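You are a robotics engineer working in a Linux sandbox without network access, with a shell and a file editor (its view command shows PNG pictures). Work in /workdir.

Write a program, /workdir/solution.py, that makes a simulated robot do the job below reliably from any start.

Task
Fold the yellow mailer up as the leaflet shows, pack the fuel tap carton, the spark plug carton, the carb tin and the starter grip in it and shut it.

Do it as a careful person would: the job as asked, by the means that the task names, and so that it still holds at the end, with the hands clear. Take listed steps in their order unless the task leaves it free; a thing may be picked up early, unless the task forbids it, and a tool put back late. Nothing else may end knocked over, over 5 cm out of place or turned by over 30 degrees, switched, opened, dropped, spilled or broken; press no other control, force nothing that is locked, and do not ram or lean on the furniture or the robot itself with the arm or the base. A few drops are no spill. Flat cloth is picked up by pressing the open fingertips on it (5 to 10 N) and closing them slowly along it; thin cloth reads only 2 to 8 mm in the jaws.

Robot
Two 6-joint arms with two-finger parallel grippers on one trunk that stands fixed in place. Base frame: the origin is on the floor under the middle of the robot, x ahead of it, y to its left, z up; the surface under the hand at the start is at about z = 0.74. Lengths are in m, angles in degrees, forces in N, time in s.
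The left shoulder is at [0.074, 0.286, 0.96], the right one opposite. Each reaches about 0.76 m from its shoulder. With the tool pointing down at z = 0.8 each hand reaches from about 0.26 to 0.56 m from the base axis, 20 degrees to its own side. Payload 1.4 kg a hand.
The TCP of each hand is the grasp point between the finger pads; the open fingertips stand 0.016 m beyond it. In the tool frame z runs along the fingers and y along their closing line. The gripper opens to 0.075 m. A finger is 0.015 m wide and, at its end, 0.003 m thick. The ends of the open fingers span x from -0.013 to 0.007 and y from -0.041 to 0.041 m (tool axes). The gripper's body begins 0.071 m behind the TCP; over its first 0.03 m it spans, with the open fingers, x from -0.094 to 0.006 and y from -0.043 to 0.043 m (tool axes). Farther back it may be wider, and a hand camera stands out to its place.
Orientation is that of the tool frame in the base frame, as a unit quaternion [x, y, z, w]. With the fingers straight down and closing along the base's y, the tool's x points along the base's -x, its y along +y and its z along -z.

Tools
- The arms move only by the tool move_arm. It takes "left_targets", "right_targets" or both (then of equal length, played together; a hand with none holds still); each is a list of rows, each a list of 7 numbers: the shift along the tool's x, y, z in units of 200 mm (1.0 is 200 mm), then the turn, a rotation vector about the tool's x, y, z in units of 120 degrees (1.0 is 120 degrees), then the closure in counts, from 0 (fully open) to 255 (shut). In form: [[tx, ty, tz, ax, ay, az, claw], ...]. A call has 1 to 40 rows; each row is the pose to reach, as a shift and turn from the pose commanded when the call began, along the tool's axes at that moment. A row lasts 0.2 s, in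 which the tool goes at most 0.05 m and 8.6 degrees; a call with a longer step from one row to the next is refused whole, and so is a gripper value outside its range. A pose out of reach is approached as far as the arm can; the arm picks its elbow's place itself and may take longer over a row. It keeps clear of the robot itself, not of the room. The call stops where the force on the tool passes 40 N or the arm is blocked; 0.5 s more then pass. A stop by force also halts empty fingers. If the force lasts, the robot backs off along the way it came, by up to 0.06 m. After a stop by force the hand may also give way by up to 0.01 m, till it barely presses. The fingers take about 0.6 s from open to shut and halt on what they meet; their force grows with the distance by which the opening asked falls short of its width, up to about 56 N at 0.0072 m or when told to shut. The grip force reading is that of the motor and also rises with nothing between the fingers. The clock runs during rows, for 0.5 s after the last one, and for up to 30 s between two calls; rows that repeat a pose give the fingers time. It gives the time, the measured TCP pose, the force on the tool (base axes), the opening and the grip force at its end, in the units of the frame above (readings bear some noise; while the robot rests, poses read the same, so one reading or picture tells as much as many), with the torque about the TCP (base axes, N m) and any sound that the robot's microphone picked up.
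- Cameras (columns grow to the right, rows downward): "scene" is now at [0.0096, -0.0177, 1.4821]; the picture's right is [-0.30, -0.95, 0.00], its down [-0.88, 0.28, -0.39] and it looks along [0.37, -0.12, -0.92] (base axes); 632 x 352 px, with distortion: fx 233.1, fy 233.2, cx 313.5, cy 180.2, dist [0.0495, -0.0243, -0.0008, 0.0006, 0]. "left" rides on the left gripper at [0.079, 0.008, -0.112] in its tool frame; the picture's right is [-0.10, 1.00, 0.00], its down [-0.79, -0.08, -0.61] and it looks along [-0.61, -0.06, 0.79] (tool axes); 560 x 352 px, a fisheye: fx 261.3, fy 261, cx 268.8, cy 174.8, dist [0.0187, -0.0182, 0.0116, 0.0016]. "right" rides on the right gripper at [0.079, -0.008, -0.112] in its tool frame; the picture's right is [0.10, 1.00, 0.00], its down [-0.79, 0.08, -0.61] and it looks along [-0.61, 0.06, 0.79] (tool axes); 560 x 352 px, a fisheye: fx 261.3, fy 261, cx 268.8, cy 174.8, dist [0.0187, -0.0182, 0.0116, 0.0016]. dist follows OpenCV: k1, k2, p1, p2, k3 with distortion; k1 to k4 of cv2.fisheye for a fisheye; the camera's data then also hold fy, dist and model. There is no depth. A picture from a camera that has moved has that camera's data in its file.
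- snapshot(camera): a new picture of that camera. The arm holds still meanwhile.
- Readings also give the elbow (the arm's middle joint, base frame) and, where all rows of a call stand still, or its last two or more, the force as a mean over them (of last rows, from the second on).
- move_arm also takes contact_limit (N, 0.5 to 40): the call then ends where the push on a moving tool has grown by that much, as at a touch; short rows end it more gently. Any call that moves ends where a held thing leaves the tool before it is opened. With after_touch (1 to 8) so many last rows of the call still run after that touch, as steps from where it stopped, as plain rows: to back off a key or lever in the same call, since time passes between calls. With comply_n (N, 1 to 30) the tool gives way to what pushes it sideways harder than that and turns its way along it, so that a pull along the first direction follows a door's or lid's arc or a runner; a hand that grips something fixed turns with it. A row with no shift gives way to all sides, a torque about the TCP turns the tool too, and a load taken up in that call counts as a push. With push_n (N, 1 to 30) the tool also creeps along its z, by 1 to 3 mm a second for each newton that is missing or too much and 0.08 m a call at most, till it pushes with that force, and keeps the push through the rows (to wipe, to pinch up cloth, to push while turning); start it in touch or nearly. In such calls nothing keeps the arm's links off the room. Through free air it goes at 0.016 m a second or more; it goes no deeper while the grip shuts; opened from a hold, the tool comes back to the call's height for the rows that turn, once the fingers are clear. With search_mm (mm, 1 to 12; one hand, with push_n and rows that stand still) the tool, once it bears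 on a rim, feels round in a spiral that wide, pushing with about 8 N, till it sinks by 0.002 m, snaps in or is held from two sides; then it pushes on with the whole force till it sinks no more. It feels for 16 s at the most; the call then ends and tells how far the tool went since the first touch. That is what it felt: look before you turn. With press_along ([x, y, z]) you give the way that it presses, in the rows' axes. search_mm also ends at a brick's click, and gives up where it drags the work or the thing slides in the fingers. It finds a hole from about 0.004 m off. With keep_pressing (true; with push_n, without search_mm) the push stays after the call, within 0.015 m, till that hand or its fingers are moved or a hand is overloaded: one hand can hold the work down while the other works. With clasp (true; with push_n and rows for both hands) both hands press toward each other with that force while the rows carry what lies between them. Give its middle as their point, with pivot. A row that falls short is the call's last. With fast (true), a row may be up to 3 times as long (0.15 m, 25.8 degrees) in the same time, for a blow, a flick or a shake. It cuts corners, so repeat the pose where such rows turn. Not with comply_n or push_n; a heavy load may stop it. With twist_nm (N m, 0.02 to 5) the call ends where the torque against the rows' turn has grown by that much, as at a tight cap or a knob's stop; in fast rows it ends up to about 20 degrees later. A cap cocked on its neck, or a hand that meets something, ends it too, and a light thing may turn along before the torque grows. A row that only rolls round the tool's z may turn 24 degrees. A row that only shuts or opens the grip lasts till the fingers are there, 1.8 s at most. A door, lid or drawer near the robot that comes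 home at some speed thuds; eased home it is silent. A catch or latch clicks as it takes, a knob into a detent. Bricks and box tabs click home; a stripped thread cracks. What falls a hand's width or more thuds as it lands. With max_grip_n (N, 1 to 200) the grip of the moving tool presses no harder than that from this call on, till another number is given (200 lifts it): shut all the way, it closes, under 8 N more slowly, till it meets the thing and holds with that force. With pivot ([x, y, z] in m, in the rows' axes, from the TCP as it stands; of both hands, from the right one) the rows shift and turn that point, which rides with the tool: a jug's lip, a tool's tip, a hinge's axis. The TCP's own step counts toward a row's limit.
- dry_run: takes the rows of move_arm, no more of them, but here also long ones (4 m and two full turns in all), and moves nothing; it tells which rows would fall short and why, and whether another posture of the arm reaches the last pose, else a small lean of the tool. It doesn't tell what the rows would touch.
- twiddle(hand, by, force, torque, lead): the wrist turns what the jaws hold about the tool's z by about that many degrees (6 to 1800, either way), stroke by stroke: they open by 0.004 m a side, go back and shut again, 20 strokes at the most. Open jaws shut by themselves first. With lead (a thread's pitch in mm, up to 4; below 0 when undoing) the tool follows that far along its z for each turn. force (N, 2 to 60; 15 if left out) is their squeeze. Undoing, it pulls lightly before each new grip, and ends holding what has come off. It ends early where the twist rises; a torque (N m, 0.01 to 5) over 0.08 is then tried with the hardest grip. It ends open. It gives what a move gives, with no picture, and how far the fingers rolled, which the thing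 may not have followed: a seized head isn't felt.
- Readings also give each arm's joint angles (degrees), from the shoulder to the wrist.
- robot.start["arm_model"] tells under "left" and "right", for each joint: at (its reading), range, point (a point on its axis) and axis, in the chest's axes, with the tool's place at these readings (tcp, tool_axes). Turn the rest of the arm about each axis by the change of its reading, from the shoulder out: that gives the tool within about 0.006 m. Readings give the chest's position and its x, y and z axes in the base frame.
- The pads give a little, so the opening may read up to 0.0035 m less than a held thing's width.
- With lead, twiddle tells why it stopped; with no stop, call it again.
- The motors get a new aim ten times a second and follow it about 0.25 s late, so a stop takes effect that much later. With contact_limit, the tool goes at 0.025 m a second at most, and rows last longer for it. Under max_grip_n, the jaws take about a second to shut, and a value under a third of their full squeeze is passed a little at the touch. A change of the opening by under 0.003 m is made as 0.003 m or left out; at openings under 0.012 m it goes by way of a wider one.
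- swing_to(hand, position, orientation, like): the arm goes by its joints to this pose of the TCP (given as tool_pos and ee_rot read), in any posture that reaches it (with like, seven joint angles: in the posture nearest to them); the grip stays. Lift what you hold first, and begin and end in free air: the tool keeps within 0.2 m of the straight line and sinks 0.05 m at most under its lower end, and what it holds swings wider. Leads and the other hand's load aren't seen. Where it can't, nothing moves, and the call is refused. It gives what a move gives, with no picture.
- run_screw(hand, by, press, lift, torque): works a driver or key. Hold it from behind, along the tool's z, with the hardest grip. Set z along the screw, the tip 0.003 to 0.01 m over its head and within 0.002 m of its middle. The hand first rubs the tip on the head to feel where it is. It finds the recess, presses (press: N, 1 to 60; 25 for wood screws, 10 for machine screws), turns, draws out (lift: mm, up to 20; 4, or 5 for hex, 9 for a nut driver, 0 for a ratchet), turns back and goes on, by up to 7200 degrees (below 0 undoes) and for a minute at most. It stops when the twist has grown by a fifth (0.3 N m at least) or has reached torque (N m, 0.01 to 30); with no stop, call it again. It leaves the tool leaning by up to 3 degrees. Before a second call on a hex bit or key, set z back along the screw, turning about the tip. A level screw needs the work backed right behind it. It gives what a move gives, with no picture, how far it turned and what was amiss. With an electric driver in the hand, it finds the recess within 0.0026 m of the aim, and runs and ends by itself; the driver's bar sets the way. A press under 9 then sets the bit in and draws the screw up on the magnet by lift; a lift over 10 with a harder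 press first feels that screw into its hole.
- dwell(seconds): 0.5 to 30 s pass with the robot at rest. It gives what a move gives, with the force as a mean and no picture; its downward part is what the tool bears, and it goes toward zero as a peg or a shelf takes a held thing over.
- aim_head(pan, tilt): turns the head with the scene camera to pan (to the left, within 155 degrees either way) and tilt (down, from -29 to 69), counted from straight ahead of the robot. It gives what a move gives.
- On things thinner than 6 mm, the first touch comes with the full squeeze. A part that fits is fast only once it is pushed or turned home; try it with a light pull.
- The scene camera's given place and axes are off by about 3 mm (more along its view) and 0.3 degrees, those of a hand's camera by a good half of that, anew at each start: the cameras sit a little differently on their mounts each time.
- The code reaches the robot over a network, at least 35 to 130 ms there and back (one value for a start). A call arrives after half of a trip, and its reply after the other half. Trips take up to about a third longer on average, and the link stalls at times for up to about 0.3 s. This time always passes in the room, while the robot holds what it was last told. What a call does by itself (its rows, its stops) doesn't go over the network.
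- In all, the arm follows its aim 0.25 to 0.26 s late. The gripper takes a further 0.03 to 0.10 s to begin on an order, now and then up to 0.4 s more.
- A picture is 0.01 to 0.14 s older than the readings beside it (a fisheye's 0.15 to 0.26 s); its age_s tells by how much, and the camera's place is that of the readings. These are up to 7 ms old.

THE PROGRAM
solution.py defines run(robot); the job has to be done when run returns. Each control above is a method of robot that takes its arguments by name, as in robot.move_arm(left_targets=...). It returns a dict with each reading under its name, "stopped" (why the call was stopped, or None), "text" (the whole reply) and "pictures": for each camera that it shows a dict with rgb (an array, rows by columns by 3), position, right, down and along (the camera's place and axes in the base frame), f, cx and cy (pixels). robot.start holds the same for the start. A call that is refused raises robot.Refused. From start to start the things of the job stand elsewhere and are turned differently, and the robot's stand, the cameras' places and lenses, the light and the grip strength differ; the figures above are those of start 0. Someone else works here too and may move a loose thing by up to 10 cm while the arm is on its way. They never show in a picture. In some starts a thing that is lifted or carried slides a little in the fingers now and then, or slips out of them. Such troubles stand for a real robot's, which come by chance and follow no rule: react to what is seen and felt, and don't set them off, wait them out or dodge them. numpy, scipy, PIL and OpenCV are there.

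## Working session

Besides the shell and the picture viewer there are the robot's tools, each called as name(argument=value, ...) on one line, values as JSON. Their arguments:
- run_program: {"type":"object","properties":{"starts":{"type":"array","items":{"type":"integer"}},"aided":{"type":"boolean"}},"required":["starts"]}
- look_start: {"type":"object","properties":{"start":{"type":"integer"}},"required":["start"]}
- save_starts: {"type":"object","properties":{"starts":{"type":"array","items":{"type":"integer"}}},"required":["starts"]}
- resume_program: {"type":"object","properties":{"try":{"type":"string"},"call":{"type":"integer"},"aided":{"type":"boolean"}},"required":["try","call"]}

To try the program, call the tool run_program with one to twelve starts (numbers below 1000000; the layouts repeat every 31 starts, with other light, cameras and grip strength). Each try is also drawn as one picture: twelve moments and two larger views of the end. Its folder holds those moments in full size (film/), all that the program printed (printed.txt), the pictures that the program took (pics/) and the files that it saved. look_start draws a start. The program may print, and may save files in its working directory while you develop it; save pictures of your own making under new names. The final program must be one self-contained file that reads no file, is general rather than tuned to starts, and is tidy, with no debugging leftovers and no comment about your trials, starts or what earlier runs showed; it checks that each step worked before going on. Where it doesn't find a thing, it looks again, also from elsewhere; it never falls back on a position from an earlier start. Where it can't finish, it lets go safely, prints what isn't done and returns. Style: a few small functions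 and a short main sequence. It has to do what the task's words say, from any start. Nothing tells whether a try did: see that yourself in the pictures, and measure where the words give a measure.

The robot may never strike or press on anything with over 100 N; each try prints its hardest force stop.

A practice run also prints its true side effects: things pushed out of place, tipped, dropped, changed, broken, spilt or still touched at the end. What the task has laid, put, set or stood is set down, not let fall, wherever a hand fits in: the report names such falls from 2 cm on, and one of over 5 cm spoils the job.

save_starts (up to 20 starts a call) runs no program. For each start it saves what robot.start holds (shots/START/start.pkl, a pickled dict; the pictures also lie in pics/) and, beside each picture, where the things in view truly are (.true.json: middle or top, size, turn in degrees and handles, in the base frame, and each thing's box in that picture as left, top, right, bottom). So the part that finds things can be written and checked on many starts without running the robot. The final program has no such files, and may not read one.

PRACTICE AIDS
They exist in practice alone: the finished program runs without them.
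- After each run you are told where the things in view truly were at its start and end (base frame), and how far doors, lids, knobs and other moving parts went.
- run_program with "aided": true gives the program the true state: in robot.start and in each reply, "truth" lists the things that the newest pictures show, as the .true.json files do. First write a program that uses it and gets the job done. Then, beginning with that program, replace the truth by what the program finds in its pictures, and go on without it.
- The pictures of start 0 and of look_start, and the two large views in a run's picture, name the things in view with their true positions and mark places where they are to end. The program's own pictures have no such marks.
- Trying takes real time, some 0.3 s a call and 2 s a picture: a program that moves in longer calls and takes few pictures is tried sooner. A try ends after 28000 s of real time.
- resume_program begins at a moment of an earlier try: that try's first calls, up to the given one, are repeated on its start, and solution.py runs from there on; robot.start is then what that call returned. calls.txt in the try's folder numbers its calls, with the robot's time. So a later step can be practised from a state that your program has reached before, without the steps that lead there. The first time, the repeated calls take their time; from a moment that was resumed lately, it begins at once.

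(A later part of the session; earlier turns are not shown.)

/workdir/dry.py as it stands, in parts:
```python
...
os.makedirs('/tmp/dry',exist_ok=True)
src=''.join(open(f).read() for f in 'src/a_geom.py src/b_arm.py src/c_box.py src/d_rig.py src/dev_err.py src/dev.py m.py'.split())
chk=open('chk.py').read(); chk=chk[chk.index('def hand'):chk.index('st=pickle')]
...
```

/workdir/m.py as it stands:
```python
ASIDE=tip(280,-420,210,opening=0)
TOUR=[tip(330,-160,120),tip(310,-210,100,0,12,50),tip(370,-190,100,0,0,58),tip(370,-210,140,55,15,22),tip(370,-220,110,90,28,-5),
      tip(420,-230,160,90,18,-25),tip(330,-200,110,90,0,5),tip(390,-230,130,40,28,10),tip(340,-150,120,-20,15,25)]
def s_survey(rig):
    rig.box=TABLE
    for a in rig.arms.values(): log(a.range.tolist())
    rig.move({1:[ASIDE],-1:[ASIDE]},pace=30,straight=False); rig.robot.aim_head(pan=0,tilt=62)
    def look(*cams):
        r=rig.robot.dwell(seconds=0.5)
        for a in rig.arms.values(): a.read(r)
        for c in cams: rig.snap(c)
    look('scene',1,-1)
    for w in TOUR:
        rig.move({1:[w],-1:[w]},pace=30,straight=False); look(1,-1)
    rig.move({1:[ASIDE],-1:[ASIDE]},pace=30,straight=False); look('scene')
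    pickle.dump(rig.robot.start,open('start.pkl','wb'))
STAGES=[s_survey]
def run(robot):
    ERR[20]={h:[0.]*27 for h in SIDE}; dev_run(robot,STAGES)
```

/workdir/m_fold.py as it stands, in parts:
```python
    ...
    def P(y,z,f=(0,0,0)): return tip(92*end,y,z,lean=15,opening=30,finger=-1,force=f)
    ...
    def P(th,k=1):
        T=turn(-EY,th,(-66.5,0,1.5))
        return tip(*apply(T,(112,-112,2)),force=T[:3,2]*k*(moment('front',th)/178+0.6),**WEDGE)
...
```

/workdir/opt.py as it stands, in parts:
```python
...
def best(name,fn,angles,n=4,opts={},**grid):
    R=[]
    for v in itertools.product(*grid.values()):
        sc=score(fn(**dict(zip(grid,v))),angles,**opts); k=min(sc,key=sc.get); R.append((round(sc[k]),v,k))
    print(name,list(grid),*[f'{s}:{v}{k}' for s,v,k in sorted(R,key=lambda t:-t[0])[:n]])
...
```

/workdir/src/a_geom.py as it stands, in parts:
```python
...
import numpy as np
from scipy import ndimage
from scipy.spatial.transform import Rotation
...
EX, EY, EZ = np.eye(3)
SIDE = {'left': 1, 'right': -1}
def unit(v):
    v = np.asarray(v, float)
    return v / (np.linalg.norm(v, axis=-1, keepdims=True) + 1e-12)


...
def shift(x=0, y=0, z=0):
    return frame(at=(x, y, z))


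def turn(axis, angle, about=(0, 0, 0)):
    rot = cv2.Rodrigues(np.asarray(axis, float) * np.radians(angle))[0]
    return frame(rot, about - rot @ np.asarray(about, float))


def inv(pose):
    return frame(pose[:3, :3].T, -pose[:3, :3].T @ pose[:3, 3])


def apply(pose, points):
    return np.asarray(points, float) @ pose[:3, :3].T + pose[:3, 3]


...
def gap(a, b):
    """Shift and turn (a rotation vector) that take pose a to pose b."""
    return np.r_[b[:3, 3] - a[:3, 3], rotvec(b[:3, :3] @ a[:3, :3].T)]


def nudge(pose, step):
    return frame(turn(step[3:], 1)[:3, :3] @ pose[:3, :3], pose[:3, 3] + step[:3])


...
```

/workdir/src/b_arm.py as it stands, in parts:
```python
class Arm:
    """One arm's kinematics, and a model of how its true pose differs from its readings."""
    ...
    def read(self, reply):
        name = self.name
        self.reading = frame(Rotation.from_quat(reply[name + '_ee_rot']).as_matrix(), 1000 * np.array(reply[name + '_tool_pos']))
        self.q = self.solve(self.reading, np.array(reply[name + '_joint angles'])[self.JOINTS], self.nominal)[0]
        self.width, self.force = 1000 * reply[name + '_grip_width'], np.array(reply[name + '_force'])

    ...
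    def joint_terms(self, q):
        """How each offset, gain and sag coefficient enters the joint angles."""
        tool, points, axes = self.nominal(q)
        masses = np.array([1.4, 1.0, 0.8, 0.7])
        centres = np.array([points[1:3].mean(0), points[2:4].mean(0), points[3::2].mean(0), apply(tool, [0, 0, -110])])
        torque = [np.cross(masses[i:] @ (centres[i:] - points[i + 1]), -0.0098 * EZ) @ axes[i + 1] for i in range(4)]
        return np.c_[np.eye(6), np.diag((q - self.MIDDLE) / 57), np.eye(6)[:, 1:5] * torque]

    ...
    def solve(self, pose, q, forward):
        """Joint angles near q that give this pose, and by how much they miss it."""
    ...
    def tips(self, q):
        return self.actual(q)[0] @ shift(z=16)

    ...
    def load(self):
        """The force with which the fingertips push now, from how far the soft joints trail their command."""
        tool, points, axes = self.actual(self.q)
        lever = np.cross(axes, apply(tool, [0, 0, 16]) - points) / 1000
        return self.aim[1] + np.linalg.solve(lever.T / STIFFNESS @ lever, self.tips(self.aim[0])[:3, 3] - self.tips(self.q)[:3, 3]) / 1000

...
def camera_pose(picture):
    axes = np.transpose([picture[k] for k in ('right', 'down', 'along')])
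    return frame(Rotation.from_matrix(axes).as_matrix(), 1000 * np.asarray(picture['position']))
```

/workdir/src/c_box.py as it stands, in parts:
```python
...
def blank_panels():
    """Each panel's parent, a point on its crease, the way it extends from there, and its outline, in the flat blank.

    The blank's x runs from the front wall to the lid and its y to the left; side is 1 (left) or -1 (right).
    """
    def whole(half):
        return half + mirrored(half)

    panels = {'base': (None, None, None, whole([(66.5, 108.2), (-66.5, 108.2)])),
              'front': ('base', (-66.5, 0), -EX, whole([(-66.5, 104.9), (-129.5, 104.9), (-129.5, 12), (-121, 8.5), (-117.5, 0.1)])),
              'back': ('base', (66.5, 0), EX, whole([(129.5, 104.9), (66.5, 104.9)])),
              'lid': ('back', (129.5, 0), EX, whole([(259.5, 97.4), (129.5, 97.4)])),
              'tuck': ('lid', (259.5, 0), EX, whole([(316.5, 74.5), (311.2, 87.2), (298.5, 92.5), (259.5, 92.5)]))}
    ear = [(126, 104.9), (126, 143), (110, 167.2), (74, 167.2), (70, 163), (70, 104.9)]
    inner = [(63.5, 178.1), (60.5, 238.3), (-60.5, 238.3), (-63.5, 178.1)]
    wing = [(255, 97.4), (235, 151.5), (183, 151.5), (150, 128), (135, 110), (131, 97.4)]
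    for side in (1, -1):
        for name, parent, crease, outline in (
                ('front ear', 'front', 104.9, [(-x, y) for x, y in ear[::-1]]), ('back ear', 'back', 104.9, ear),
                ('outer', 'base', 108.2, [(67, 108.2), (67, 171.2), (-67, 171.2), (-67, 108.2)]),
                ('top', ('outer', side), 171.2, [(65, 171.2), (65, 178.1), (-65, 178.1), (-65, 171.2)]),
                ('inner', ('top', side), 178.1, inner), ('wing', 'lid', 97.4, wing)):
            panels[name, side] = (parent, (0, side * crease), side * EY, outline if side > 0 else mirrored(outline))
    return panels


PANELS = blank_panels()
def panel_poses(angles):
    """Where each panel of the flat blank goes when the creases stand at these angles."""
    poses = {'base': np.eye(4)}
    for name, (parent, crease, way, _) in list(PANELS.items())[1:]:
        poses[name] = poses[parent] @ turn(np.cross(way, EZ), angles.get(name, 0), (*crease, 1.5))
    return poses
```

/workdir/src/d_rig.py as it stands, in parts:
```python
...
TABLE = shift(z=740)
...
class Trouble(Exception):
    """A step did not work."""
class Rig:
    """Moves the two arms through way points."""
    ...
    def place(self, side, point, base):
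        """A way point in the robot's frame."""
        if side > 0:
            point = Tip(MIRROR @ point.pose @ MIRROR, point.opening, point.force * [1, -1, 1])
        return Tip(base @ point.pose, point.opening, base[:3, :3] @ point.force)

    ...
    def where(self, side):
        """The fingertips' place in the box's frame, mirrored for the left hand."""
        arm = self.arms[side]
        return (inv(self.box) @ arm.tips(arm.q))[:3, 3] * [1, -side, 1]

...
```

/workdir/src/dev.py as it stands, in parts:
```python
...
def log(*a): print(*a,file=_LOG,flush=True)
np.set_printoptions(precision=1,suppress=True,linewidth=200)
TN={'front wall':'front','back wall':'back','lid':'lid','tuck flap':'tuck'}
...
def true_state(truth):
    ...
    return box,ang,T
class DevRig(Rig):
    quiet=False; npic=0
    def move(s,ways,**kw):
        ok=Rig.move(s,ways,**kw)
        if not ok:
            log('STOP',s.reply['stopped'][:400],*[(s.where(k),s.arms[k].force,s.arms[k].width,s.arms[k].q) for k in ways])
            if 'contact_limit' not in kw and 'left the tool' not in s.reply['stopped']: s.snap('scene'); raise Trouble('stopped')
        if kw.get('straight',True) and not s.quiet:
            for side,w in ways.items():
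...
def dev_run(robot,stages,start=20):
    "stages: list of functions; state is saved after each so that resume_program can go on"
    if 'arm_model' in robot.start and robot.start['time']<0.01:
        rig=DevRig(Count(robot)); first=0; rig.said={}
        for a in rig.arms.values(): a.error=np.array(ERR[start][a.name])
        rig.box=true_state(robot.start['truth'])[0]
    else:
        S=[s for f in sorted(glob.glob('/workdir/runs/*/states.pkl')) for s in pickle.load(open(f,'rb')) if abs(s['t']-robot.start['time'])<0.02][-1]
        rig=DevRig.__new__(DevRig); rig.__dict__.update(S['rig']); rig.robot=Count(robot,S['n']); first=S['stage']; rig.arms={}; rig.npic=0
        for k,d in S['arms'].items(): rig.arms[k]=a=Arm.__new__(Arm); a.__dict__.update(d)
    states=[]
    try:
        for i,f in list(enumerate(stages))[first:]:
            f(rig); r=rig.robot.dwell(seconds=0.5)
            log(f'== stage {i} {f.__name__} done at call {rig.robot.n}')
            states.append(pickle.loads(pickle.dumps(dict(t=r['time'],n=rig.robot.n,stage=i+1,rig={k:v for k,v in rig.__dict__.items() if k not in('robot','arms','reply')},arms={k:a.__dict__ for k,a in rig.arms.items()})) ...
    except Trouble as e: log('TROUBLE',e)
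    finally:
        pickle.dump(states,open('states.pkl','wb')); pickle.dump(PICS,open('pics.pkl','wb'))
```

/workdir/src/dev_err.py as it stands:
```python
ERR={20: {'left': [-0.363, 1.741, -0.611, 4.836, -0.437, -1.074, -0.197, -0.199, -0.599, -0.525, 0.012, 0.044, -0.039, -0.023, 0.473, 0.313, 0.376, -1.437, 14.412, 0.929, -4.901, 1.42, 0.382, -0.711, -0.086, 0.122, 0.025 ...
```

```bash
cd /workdir && python3 - <<'E'
s=open('src/c_box.py').read()
s=s.replace("inner = [(63.5, 178.1), (60.5, 238.3), (-60.5, 238.3), (-63.5, 178.1)]",
"inner = [(63.5, 178.1), (60.5, 238.3), (47, 238.3), (46, 241), (24.5, 241), (23.5, 238.3)]\n    inner += [(-x, y) for x, y in inner[::-1]]")
open('src/c_box.py','w').write(s)
E
cat > src/e_eye.py <<'E'


class View:
    """A picture, sorted into yellow card, wood and the rest."""

    def __init__(self, picture):
        self.picture, self.pose = picture, camera_pose(picture)
        self.red, self.green, self.blue = np.log(cv2.GaussianBlur(picture['rgb'].astype(np.float32), (0, 0), 0.7) + 4).transpose(2, 0, 1)
        self.warm = (self.red - self.blue > 0.45) & (self.red - self.green > -0.1) & (self.red > 3.1)
        self.yellow = 2.3 * self.green - 1.3 * self.red - self.blue - 0.44
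        self.vote = (np.clip(5 * self.yellow, -1, 1) * self.warm)[::2, ::2]

    def project(self, points):
        x, y, z = np.moveaxis(apply(inv(self.pose), points), -1, 0)
        lens = self.picture
        if lens['model'] == 'fisheye':
            radius = np.hypot(x, y) + 1e-9
            angle = np.arctan2(radius, z)
            scale = angle * np.polyval([*lens['dist'][::-1], 1], np.minimum(angle, 1.3) ** 2) / radius
            u, v = x * scale, y * scale
        else:
            k1, k2, p1, p2, k3 = lens['dist']
            x, y = x / np.maximum(z, 1), y / np.maximum(z, 1)
            square = np.minimum(x * x + y * y, 3)
            scale = np.polyval([k3, k2, k1, 1], square)
            u, v = x * scale + 2 * p1 * x * y + p2 * (square + 2 * x * x), y * scale + p1 * (square + 2 * y * y) + 2 * p2 * x * y
        return np.stack([lens['f'] * u + lens['cx'], lens['fy'] * v + lens['cy']], -1)

    def silhouette(self, rims):
        """The mailer's panels drawn at half the picture's size."""
        mask = np.zeros(self.vote.shape, np.uint8)
        for pixels in np.split(self.project(rims), RIM_ENDS):
            cv2.fillPoly(mask, [np.round(8 * pixels).astype(np.int32)], 1, shift=4)
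        return mask

    def edges(self, rims, axes, reach):
        """Where the mailer's outline meets the wood: which rim points, their miss in pixels, and its change with their place."""
        middle = (rims + rims[RIM_NEXT]) / 2
        along = unit(rims[RIM_NEXT] - rims)
        pixels = self.project(middle)
        slopes = self.project(middle[:, None] + np.eye(3)) - pixels[:, None]
        normal = unit(np.einsum('ni,nij->nj', along, slopes)) @ [[0, 1], [-1, 0]]
        slope = np.einsum('nij,nj->ni', slopes, normal)
        outward = np.sign((np.cross(along, axes) * slope).sum(1))[:, None]
        normal, slope = normal * outward, slope * outward
        pixels = pixels + normal * 1.5 * np.abs((axes * slope).sum(1))[:, None]
        free = np.flatnonzero(sample(self.silhouette(rims), (pixels + 4 * normal) / 2, 0, 1) == 0)
        steps = np.arange(-reach - 3, reach + 4)
        line = pixels[free, None] + steps[:, None] * normal[free, None]
        yellow, warm = sample(self.yellow, line), sample(self.warm, line, 0)
        inside, before, after, outside = yellow[:, 1:-6], yellow[:, 3:-4], yellow[:, 4:-3], yellow[:, 6:-1]
        found = (before > 0) & (after <= 0) & (inside > 0.05) & (outside < -0.05) & (inside - outside > 0.3)
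        found &= warm[:, :-7] & warm[:, 4:-3] & warm[:, 7:]
        miss = np.where(found, steps[3:-4] + before / np.maximum(before - after, 1e-6), np.inf)
        miss = np.take_along_axis(miss, np.abs(miss).argmin(1)[:, None], 1)[:, 0]
        seen = np.isfinite(miss)
        return free[seen], miss[seen], slope[free[seen]]


def sample(image, pixels, order=1, beyond=0):
    return ndimage.map_coordinates(image, [pixels[..., 1], pixels[..., 0]], order=order, cval=beyond)


def rim(outline):
    corners = np.array(outline, float)
    return np.vstack([np.linspace(a, b, int(np.linalg.norm(b - a) / 7) + 1, endpoint=False)
                      for a, b in zip(corners, np.roll(corners, -1, 0))])


def lineage(name):
    return [] if name == 'base' else [name] + lineage(PANELS[name][0])


CREASES = list(PANELS)[1:]
RIMS = [np.pad(rim(panel[3]), ((0, 0), (0, 1)), constant_values=1.5) for panel in PANELS.values()]
RIM_PANEL = np.repeat(np.arange(len(RIMS)), [len(points) for points in RIMS])
RIM_ENDS = np.flatnonzero(np.diff(RIM_PANEL)) + 1
RIM_NEXT = np.concatenate([np.roll(part, -1) for part in np.split(np.arange(len(RIM_PANEL)), RIM_ENDS)])
MOVED_BY = np.array([[crease in lineage(name) for crease in CREASES] for name in PANELS])[RIM_PANEL]


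class Tracker:
    """A Kalman filter for the errors of both arms and of the scene camera, the mailer's place and its creases' angles.

    It fits the outline of the mailer's panels to that of the yellow card in the pictures.
    """
    ERRORS = {'left': slice(0, 27), 'right': slice(27, 54), 'scene': slice(54, 60)}
    PLACE, ANGLES = slice(60, 63), slice(63, 79)

    def __init__(self, arms):
        self.arms = {arm.name: arm for arm in arms}
        self.state = np.zeros(79)
        self.cov = np.diag(np.r_[Arm.SPREAD, Arm.SPREAD, 3, 3, 4, [0.3] * 3, np.zeros(19)] ** 2)
        for arm in arms:
            arm.error = self.state[self.ERRORS[arm.name]]

    @property
    def box(self):
        x, y, yaw = self.state[self.PLACE]
        return TABLE @ shift(x, y) @ turn(EZ, yaw)

    @property
    def angles(self):
        return dict(zip(CREASES, self.state[self.ANGLES]))

    def expect(self, index, value, spread):
        """Forgets what was known of one term of the state."""
        self.state[index] = value
        self.cov[index], self.cov[:, index] = 0, 0
        self.cov[index, index] = spread ** 2

    def mailer(self):
        """The panels' rim points with their normals, and a point on each crease with its axis."""
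        poses = [self.box @ pose for pose in panel_poses(self.angles).values()]
        creases = [(apply(pose, (*at, 1.5)), pose[:3, :3] @ np.cross(way, EZ))
                   for pose, (_, at, way, _) in zip(poses[1:], list(PANELS.values())[1:])]
        return np.vstack(list(map(apply, poses, RIMS))), np.array(poses)[RIM_PANEL, :3, 2], np.array(creases)

    def camera(self, name, view):
        """The camera's true pose, and its change with each term of its error."""
        if name in self.arms:
            return self.arms[name].camera(self.arms[name].q)
        given = camera_pose(view.picture)
        return given @ nudge(np.eye(4), self.state[self.ERRORS[name]]), np.kron(np.eye(2), given[:3, :3])

    def score(self, views):
        rims = self.mailer()[0]
        return sum((view.silhouette(rims) * view.vote).sum() for view in views.values())

    def fit(self, views, reaches=(30, 24, 18, 12, 8, 6, 4, 3, 3)):
        """Brings the state into line with the pictures; gives its new covariance and the number of edge points that fit."""
        prior = np.r_[self.state, np.zeros(6 * len(views))]
        state, wobble = prior.copy(), np.tile([0.8] * 3 + [0.2] * 3, len(views))
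        certainty = np.linalg.inv(block_diag(self.cov + 1e-6 * np.eye(79), np.diag(wobble ** 2)))
        for reach in reaches:
            rims, normals, creases = self.mailer()
            matrix, vector, count = certainty.copy(), certainty @ (prior - state), 0
            for number, (name, view) in enumerate(views.items()):
                own = slice(79 + 6 * number, 85 + 6 * number)
                pose, change = self.camera(name, view)
                view.pose = nudge(pose, state[own])
                which, miss, slope = view.edges(rims, normals, reach if name in self.arms else max(3, reach // 2))
                points = (rims + rims[RIM_NEXT])[which] / 2
                jac = np.zeros((len(which), len(state)))
                jac[:, own] = -np.c_[slope, np.radians(np.cross(points - pose[:3, 3], slope))]
                jac[:, self.ERRORS[name]] = jac[:, own] @ change
                jac[:, self.PLACE] = np.c_[slope[:, :2], np.radians(np.cross(points - self.box[:3, 3], slope)[:, 2])]
                lever = np.cross(creases[:, 1], points[:, None] - creases[:, 0])
                jac[:, self.ANGLES] = np.radians(np.einsum('nci,ni->nc', lever, slope)) * MOVED_BY[which]
                noise = 0.5 + (slope ** 2).sum(1) + (reach / 6) ** 2
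                weight = 1 / (noise + miss ** 2)
                matrix += jac.T * weight @ jac
                vector += jac.T @ (weight * miss)
                count += (miss ** 2 < noise).sum()
            state += np.linalg.solve(matrix, vector)
            self.state[:] = state[:79]
        return np.linalg.inv(matrix)[:79, :79], count

    def scan(self, views, index, values, cost):
        """Sets terms of the state to those of the values that explain the pictures best."""
        scores = []
        for value in values:
            self.state[index] = value
            scores.append(self.score(views))
        self.state[index] = values[np.argmax(scores - cost)]

    def find(self, view):
        """Looks for the mailer all over the table in the scene picture."""
        card = ndimage.binary_opening(top_view(view, view.yellow * view.warm, GRID) > 0, iterations=2)
        blobs, count = ndimage.label(card)
        if not count:
            raise Trouble('the mailer is not in sight')
        spot = GRID[blobs == np.bincount(blobs[card]).argmax()].mean(0)[:2]
        self.scan({'scene': view}, self.PLACE, [(*spot - turn(EZ, yaw)[:2, 0] * ahead, yaw)
                                                for yaw in range(-180, 180, 10) for ahead in (0, 30, 60, 90)], np.zeros(1))
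        for index, spread in zip((60, 61, 62), (30, 30, 10)):
            self.expect(index, self.state[index], spread)


def grid(x, y, length, width, step):
    """Points on the table round (x, y)."""
    rows, columns = np.mgrid[-length / 2:length / 2:step, -width / 2:width / 2:step]
    return np.stack([x + rows, y + columns, 0 * rows + TABLE[2, 3]], -1)


def top_view(view, image, points):
    return sample(image, view.project(points), beyond=np.nan)


GRID = grid(460, 0, 620, 1160, 3)
E
sed -i 's/^from scipy import ndimage/from scipy import ndimage\nfrom scipy.linalg import block_diag/' src/a_geom.py
cat > vis.py <<'E'
import pickle,os,glob,time,sys
exec(''.join(open('src/'+f).read() for f in 'a_geom.py b_arm.py c_box.py d_rig.py e_eye.py dev_err.py'.split()))
_d=open('src/dev.py').read(); exec(_d[_d.index('np.set_print'):_d.index('class DevRig')])
def draw(tr,name,view):
    im=view.picture['rgb'][...,::-1].copy(); rims,ax,_=tr.mailer()
    for px in np.split(view.project(rims),RIM_ENDS): cv2.polylines(im,[np.round(px*16).astype(np.int32)],1,(255,80,0),1,cv2.LINE_AA,4)
    w,m,s=view.edges(rims,ax,3)
    for p in view.project((rims+rims[RIM_NEXT])[w]/2): cv2.circle(im,tuple(np.round(p).astype(int)),1,(0,0,255),-1)
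    return im[::-1,::-1].copy() if name!='scene' else cv2.resize(im[70:290,140:490],(560,352))
def show(ims,cols=3,s=.75):
    while len(ims)%cols: ims.append(ims[0]*0)
    cv2.imwrite('v/a.png',cv2.resize(np.vstack([np.hstack(ims[i:i+cols]) for i in range(0,len(ims),cols)]),None,fx=s,fy=s,interpolation=cv2.INTER_AREA))
E
cat > t.py <<'E'
exec(open('vis.py').read())
ims=[]
for s in (0,1,13,14,15,17,20,30):
    d=f'runs/060_start{s}/'; P=pickle.load(open(d+'pics.pkl','rb')); st=pickle.load(open(d+'start.pkl','rb'))
    arms={k:Arm(st,n) for n,k in SIDE.items()}; tr=Tracker(list(arms.values())); t0=time.time()
    sv=View(P[0]['pic']); tr.find(sv); tr.cov,n=tr.fit({'scene':sv}); B=true_state(P[0]['truth'])[0]
    print(s,gap(B,tr.box)[[0,1,5]],n,end=' ')
    for i in range(1,21,2):
        for k,a in arms.items(): a.q=P[i]['q'][k]
        V={P[j]['cam']:View(P[j]['pic']) for j in(i,i+1)}; pre={n:tr.camera(n,v)[0] for n,v in V.items()}
        tr.cov,n=tr.fit(V)
        print(n,*[f"{np.linalg.norm(gap(pre[n],v.pose)[:3]):.0f}/{np.linalg.norm(gap(pre[n],v.pose)[3:]):.1f}" for n,v in V.items()],end=' | ')
        if s in(15,17) and i in(1,5,11): ims+=[draw(tr,n,v) for n,v in V.items()]
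    print(gap(B,tr.box)[[0,1,5]],round(time.time()-t0,1))
    if s==20: print(arms[1].error-ERR[20]['left'],arms[-1].error-ERR[20]['right'])
show(ims)
E
python3 t.py
```

```text
0 [ 2.2  1.1 -0.3] 192 347 4/2.4 4/3.6 | 281 6/1.5 2/1.2 | 280 2/0.3 1/0.3 | 240 1/0.3 2/0.4 | 309 3/0.4 2/0.2 | 346 2/0.3 3/0.3 | 327 2/0.3 1/0.4 | 266 1/0.3 2/0.1 | 357 1/0.2 0/0.1 | 271 1/0.5 1/0.4 | [ 2.8  1.7 -0.2] 0.9
1 [-3.9  2.3 -0.7] 264 426 7/2.6 14/5.1 | 385 5/1.3 4/0.5 | 398 1/0.5 3/0.3 | 336 1/0.3 3/0.3 | 391 1/0.2 0/0.2 | 393 2/0.2 2/0.2 | 350 1/0.4 1/0.1 | 312 0/0.1 1/0.2 | 452 1/0.2 1/0.1 | 395 1/0.3 1/0.3 | [-0.7  0.9 -0.5] 0.8
13 [ 6.  -3.5 -0.4] 191 347 12/4.9 7/3.2 | 297 2/0.7 9/0.4 | 298 4/0.3 3/0.3 | 276 1/0.4 2/0.5 | 317 2/0.2 3/0.2 | 375 2/0.2 3/0.3 | 328 1/0.2 2/0.3 | 323 1/0.1 1/0.3 | 349 1/0.2 0/0.2 | 290 1/0.2 1/0.6 | [ 7.9  0.  -0.4] 0.8
14 [2.9 4.1 0.4] 266 528 6/3.5 1/2.9 | 387 4/0.9 1/0.2 | 344 2/0.3 4/0.2 | 298 1/0.4 4/0.4 | 426 2/0.2 3/0.3 | 432 2/0.1 1/0.2 | 410 1/0.2 1/0.2 | 335 1/0.2 1/0.4 | 463 1/0.1 0/0.1 | 355 0/0.2 1/0.2 | [2.6 3.8 0.4] 0.9
15 [2.3 6.  0.1] 228 445 2/3.6 7/4.0 | 352 6/0.7 5/1.1 | 347 2/0.8 2/0.5 | 319 1/0.3 1/0.2 | 389 2/0.4 1/0.2 | 412 2/0.2 1/0.2 | 384 2/0.2 1/0.2 | 335 0/0.3 1/0.2 | 423 1/0.2 1/0.2 | 339 1/0.2 1/0.3 | [4.1 0.2 0.3] 0.9
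17 [ 2.3 -0.1  0.3] 235 500 8/2.7 5/3.4 | 355 6/1.4 4/1.2 | 323 3/0.3 5/0.3 | 299 2/0.4 3/0.2 | 388 3/0.5 3/0.3 | 424 3/0.4 3/0.3 | 374 1/0.4 1/0.3 | 330 1/0.1 2/0.2 | 431 0/0.0 0/0.1 | 332 1/0.3 1/0.2 | [-0.5  1.7  0.3] 0.9
20 [ 0.9  4.7 -0.1] 270 519 11/3.9 6/2.3 | 389 4/1.4 4/0.2 | 408 2/0.3 2/0.2 | 336 2/0.4 2/0.2 | 411 1/0.3 2/0.3 | 434 1/0.3 1/0.4 | 412 1/0.2 1/0.2 | 310 1/0.2 1/0.2 | 459 1/0.2 0/0.2 | 374 1/0.3 1/0.2 | [-1.9  1.5 -0.1] 0.9
[ 0.  -0.9  0.4 -0.9 -0.   0.1  0.1  0.3  1.   0.4 -0.1 -0.   0.1  0.1 -0.1  0.1 -0.3  0.2  1.3  1.1  2.7  0.2  0.1 -0.2  0.   0.1  0. ] [-0.2 -1.4  0.7  0.1 -0.  -0.1  0.3  0.3  0.3  0.3 -0.1  0.1  0.   0.   0.3 -0.1 -0.2  0.5  2.1  3.7 -3.1  0.1 -0.4 -0.7 -0.1  0.   0. ]
30 [ 5.7 -1.3  0.3] 197 405 7/1.8 6/3.1 | 319 3/0.7 3/0.8 | 283 2/0.3 3/0.8 | 269 1/0.5 3/0.6 | 332 3/0.2 2/0.3 | 406 3/0.3 3/0.5 | 362 1/0.3 2/0.6 | 307 2/0.4 0/0.1 | 341 1/0.2 1/0.2 | 301 1/0.4 1/0.5 | [ 5.3 -1.1  0.4] 0.8
```

View /workdir/v/a.png

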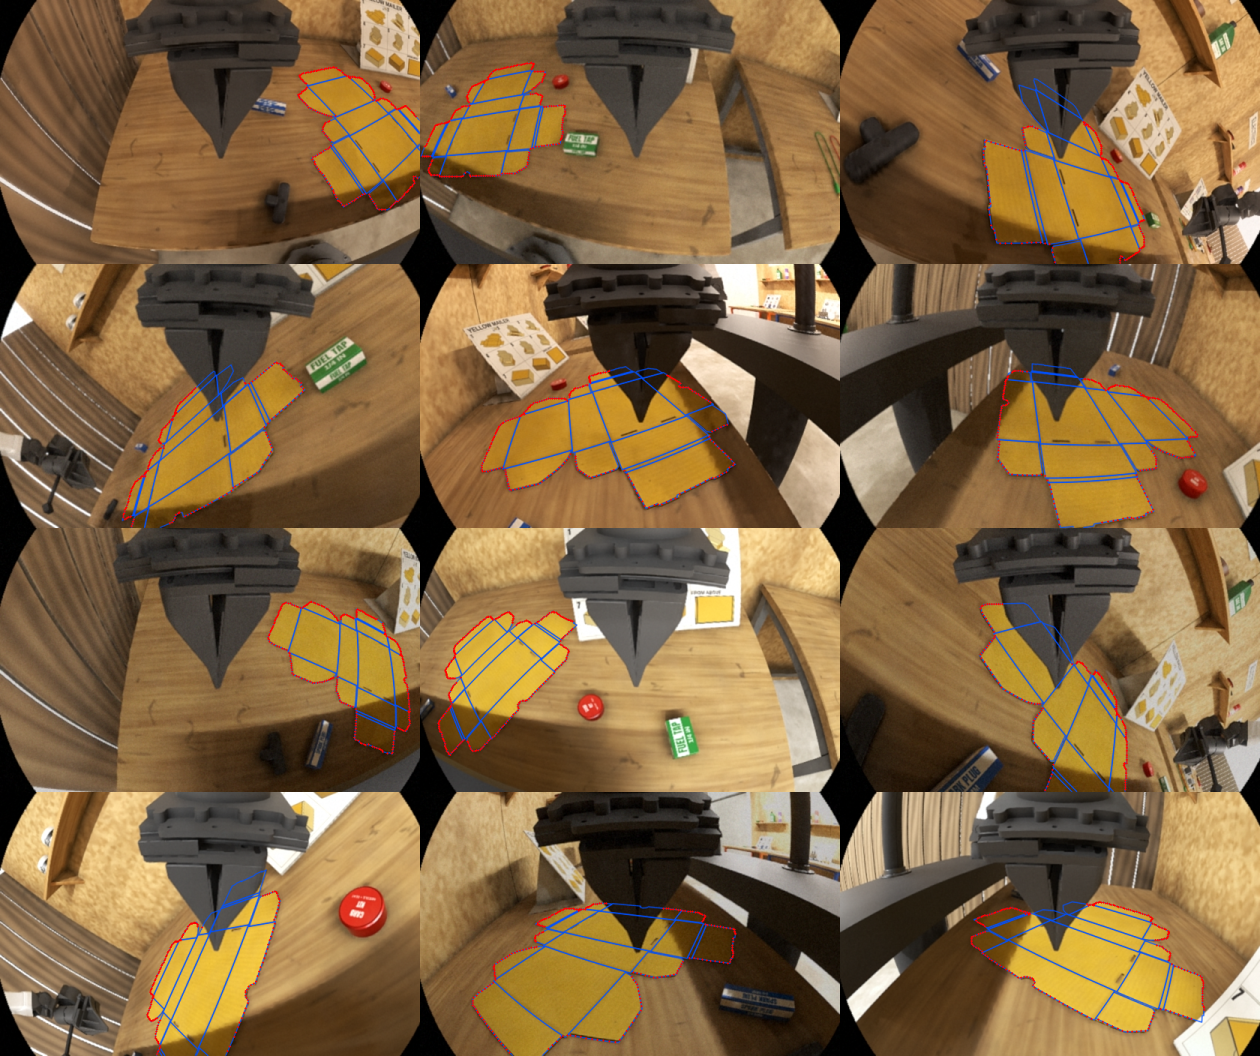

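```bash
cd /workdir
cat > t.py <<'E'
exec(open('vis.py').read())
m=open('m.py').read(); exec(m[:m.index('def s_survey')])
np.set_printoptions(precision=2,suppress=True,linewidth=200)
for s in (0,1,13,14,15,17,20,30):
    d=f'runs/060_start{s}/'; P=pickle.load(open(d+'pics.pkl','rb')); st=pickle.load(open(d+'start.pkl','rb'))
    class R: start=st
    rig=Rig(R)
    for k,a in rig.arms.items():
        last=a.q; E=[];D=[];G=[];C=[]
        for w,i in zip([ASIDE]+TOUR+[ASIDE],list(range(1,21,2))+[21]):
            q=a.reach(rig.place(k,w,TABLE).pose,last); qm=P[i]['q'][k]; E.append(qm-q); D.append(np.clip((q-last)/2,-1,1)); last=q
            G.append(a.joint_terms(q)[:,12:].sum(1)); C.append((a.tips(qm)-a.tips(q))[:3,3])
        E,D,G,C=map(np.array,(E,D,G,C)); o=[]
        for j in range(6):
            A=np.c_[D[:,j],G[:,j] if 0<j<5 else np.ones(len(D))]; x=np.linalg.lstsq(A,E[:,j])[0]; o.append([*x,(A@x-E[:,j]).std()])
        o=np.array(o); print(s,k,'fric',o[:,0],'sag',o[:,1],'res',o[:,2],'xyz',C.mean(0).round(),C.std(0).round())
print(G.mean(0),G.std(0))
E
python3 t.py
```

```text
0 1 fric [-0.13 -0.15 -0.14 -0.07 -0.24 -0.1 ] sag [ 0.09 -0.02  0.01 -0.03 -0.67  0.05] res [0.08 0.17 0.2  0.16 0.16 0.13] xyz [-0. -0.  0.] [1. 1. 1.]
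0 -1 fric [-0.08 -0.27 -0.24 -0.1  -0.21 -0.12] sag [ 0.01 -0.02  0.03  0.05 -0.44  0.01] res [0.15 0.17 0.13 0.14 0.24 0.18] xyz [-0.  0. -0.] [1. 1. 1.]
1 1 fric [-0.12 -0.23 -0.1  -0.16 -0.28 -0.11] sag [-0.03  0.01 -0.01 -0.39 -0.38 -0.16] res [0.1  0.11 0.16 0.19 0.25 0.16] xyz [-0. -0. -1.] [1. 1. 1.]
1 -1 fric [-0.09 -0.15 -0.17 -0.23 -0.2  -0.18] sag [ 0.02  0.01 -0.02 -0.31 -0.31 -0.06] res [0.16 0.19 0.11 0.13 0.19 0.13] xyz [-0.  0.  0.] [0. 1. 1.]
13 1 fric [-0.15 -0.29 -0.2  -0.15 -0.25 -0.19] sag [ 0.08  0.02 -0.01 -0.32 -0.37  0.02] res [0.06 0.15 0.19 0.13 0.16 0.13] xyz [ 0. -1. -1.] [1. 1. 1.]
13 -1 fric [-0.08 -0.14 -0.12 -0.09 -0.23 -0.24] sag [-0.01 -0.01  0.   -0.06 -0.35  0.1 ] res [0.1  0.15 0.23 0.29 0.21 0.24] xyz [-0. -0. -0.] [0. 1. 1.]
14 1 fric [-0.08 -0.17 -0.14 -0.16 -0.24 -0.15] sag [-0.02  0.01 -0.01 -0.19 -0.11 -0.06] res [0.14 0.07 0.1  0.11 0.25 0.11] xyz [ 0.  0. -0.] [0. 1. 1.]
14 -1 fric [-0.09 -0.26 -0.18  0.03 -0.22 -0.23] sag [ 0.09 -0.01  0.01  0.47  0.07  0.12] res [0.09 0.19 0.21 0.17 0.21 0.15] xyz [ 0.  0. -0.] [1. 1. 1.]
15 1 fric [-0.05 -0.19 -0.21  0.08 -0.21 -0.25] sag [-0.04 -0.01  0.04  0.55 -0.13  0.08] res [0.1  0.16 0.24 0.16 0.13 0.19] xyz [ 0.  0. -1.] [1. 1. 1.]
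15 -1 fric [-0.22 -0.27 -0.1   0.02 -0.17 -0.18] sag [ 0.08 -0.02  0.03  0.22  0.01  0.13] res [0.12 0.18 0.23 0.13 0.17 0.14] xyz [-0.  0. -0.] [1. 1. 1.]
17 1 fric [-0.11 -0.3  -0.24 -0.16 -0.24 -0.15] sag [ 0.01  0.01 -0.03  0.34 -0.29 -0.03] res [0.18 0.2  0.22 0.24 0.21 0.2 ] xyz [-0. -0. -0.] [1. 1. 1.]
17 -1 fric [-0.15 -0.24 -0.11 -0.15 -0.19 -0.22] sag [ 0.07 -0.01  0.02 -0.15  0.    0.23] res [0.16 0.21 0.25 0.28 0.21 0.13] xyz [-0.  0. -0.] [0. 1. 1.]
20 1 fric [-0.09 -0.27 -0.05 -0.09 -0.26 -0.08] sag [ 0.03  0.01 -0.02  0.09 -0.35  0.  ] res [0.14 0.22 0.29 0.3  0.28 0.17] xyz [-0. -0. -1.] [1. 1. 1.]
20 -1 fric [ 0.02 -0.07 -0.09 -0.13 -0.17 -0.05] sag [-0.01 -0.01  0.04 -0.22  0.19 -0.01] res [0.09 0.14 0.13 0.19 0.16 0.17] xyz [-1. -0. -1.] [1. 1. 1.]
30 1 fric [-0.04 -0.33 -0.05 -0.22 -0.17 -0.13] sag [ 0.04 -0.01 -0.   -0.19 -0.16  0.07] res [0.18 0.28 0.41 0.31 0.11 0.19] xyz [-1. -0. -0.] [1. 1. 1.]
30 -1 fric [-0.11 -0.31 -0.23  0.14 -0.18 -0.21] sag [ 0.03 -0.01  0.07  1.47  0.05  0.05] res [0.19 0.2  0.43 0.27 0.17 0.21] xyz [-0.  0. -1.] [1. 1. 1.]
[ 0.    6.07  4.35 -0.07  0.01  0.  ] [0.   1.21 0.58 0.33 0.18 0.  ]
```

```bash
cd /workdir && ls && cat mk.sh && wc -l src/*.py m.py m_fold.py
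```

```text
__pycache__
cal.pkl
cal1.py
cal2.py
cal3.py
cal4.py
cam.py
chk.py
crop.py
dry.py
fitarm.py
guard.py
guard2.py
guardD.pkl
kin.py
lg.sh
lib0.py
log.txt
m.py
m_059.py
m_fold.py
m_old_shut.py
m_walls.py
mk.sh
mont.py
opt.py
pics
runs
shots
solution.py
src
start0
t.py
t0.py
t1.py
top.py
up.py
v
vis.py
cat src/a_geom.py src/b_arm.py src/c_box.py src/d_rig.py src/dev_err.py src/dev.py m.py > solution.py; python3 -m py_compile solution.py
   58 src/a_geom.py
  136 src/b_arm.py
   42 src/c_box.py
  108 src/d_rig.py
   85 src/dev.py
    1 src/dev_err.py
  190 src/e_eye.py
   19 m.py
  255 m_fold.py
  894 total
```

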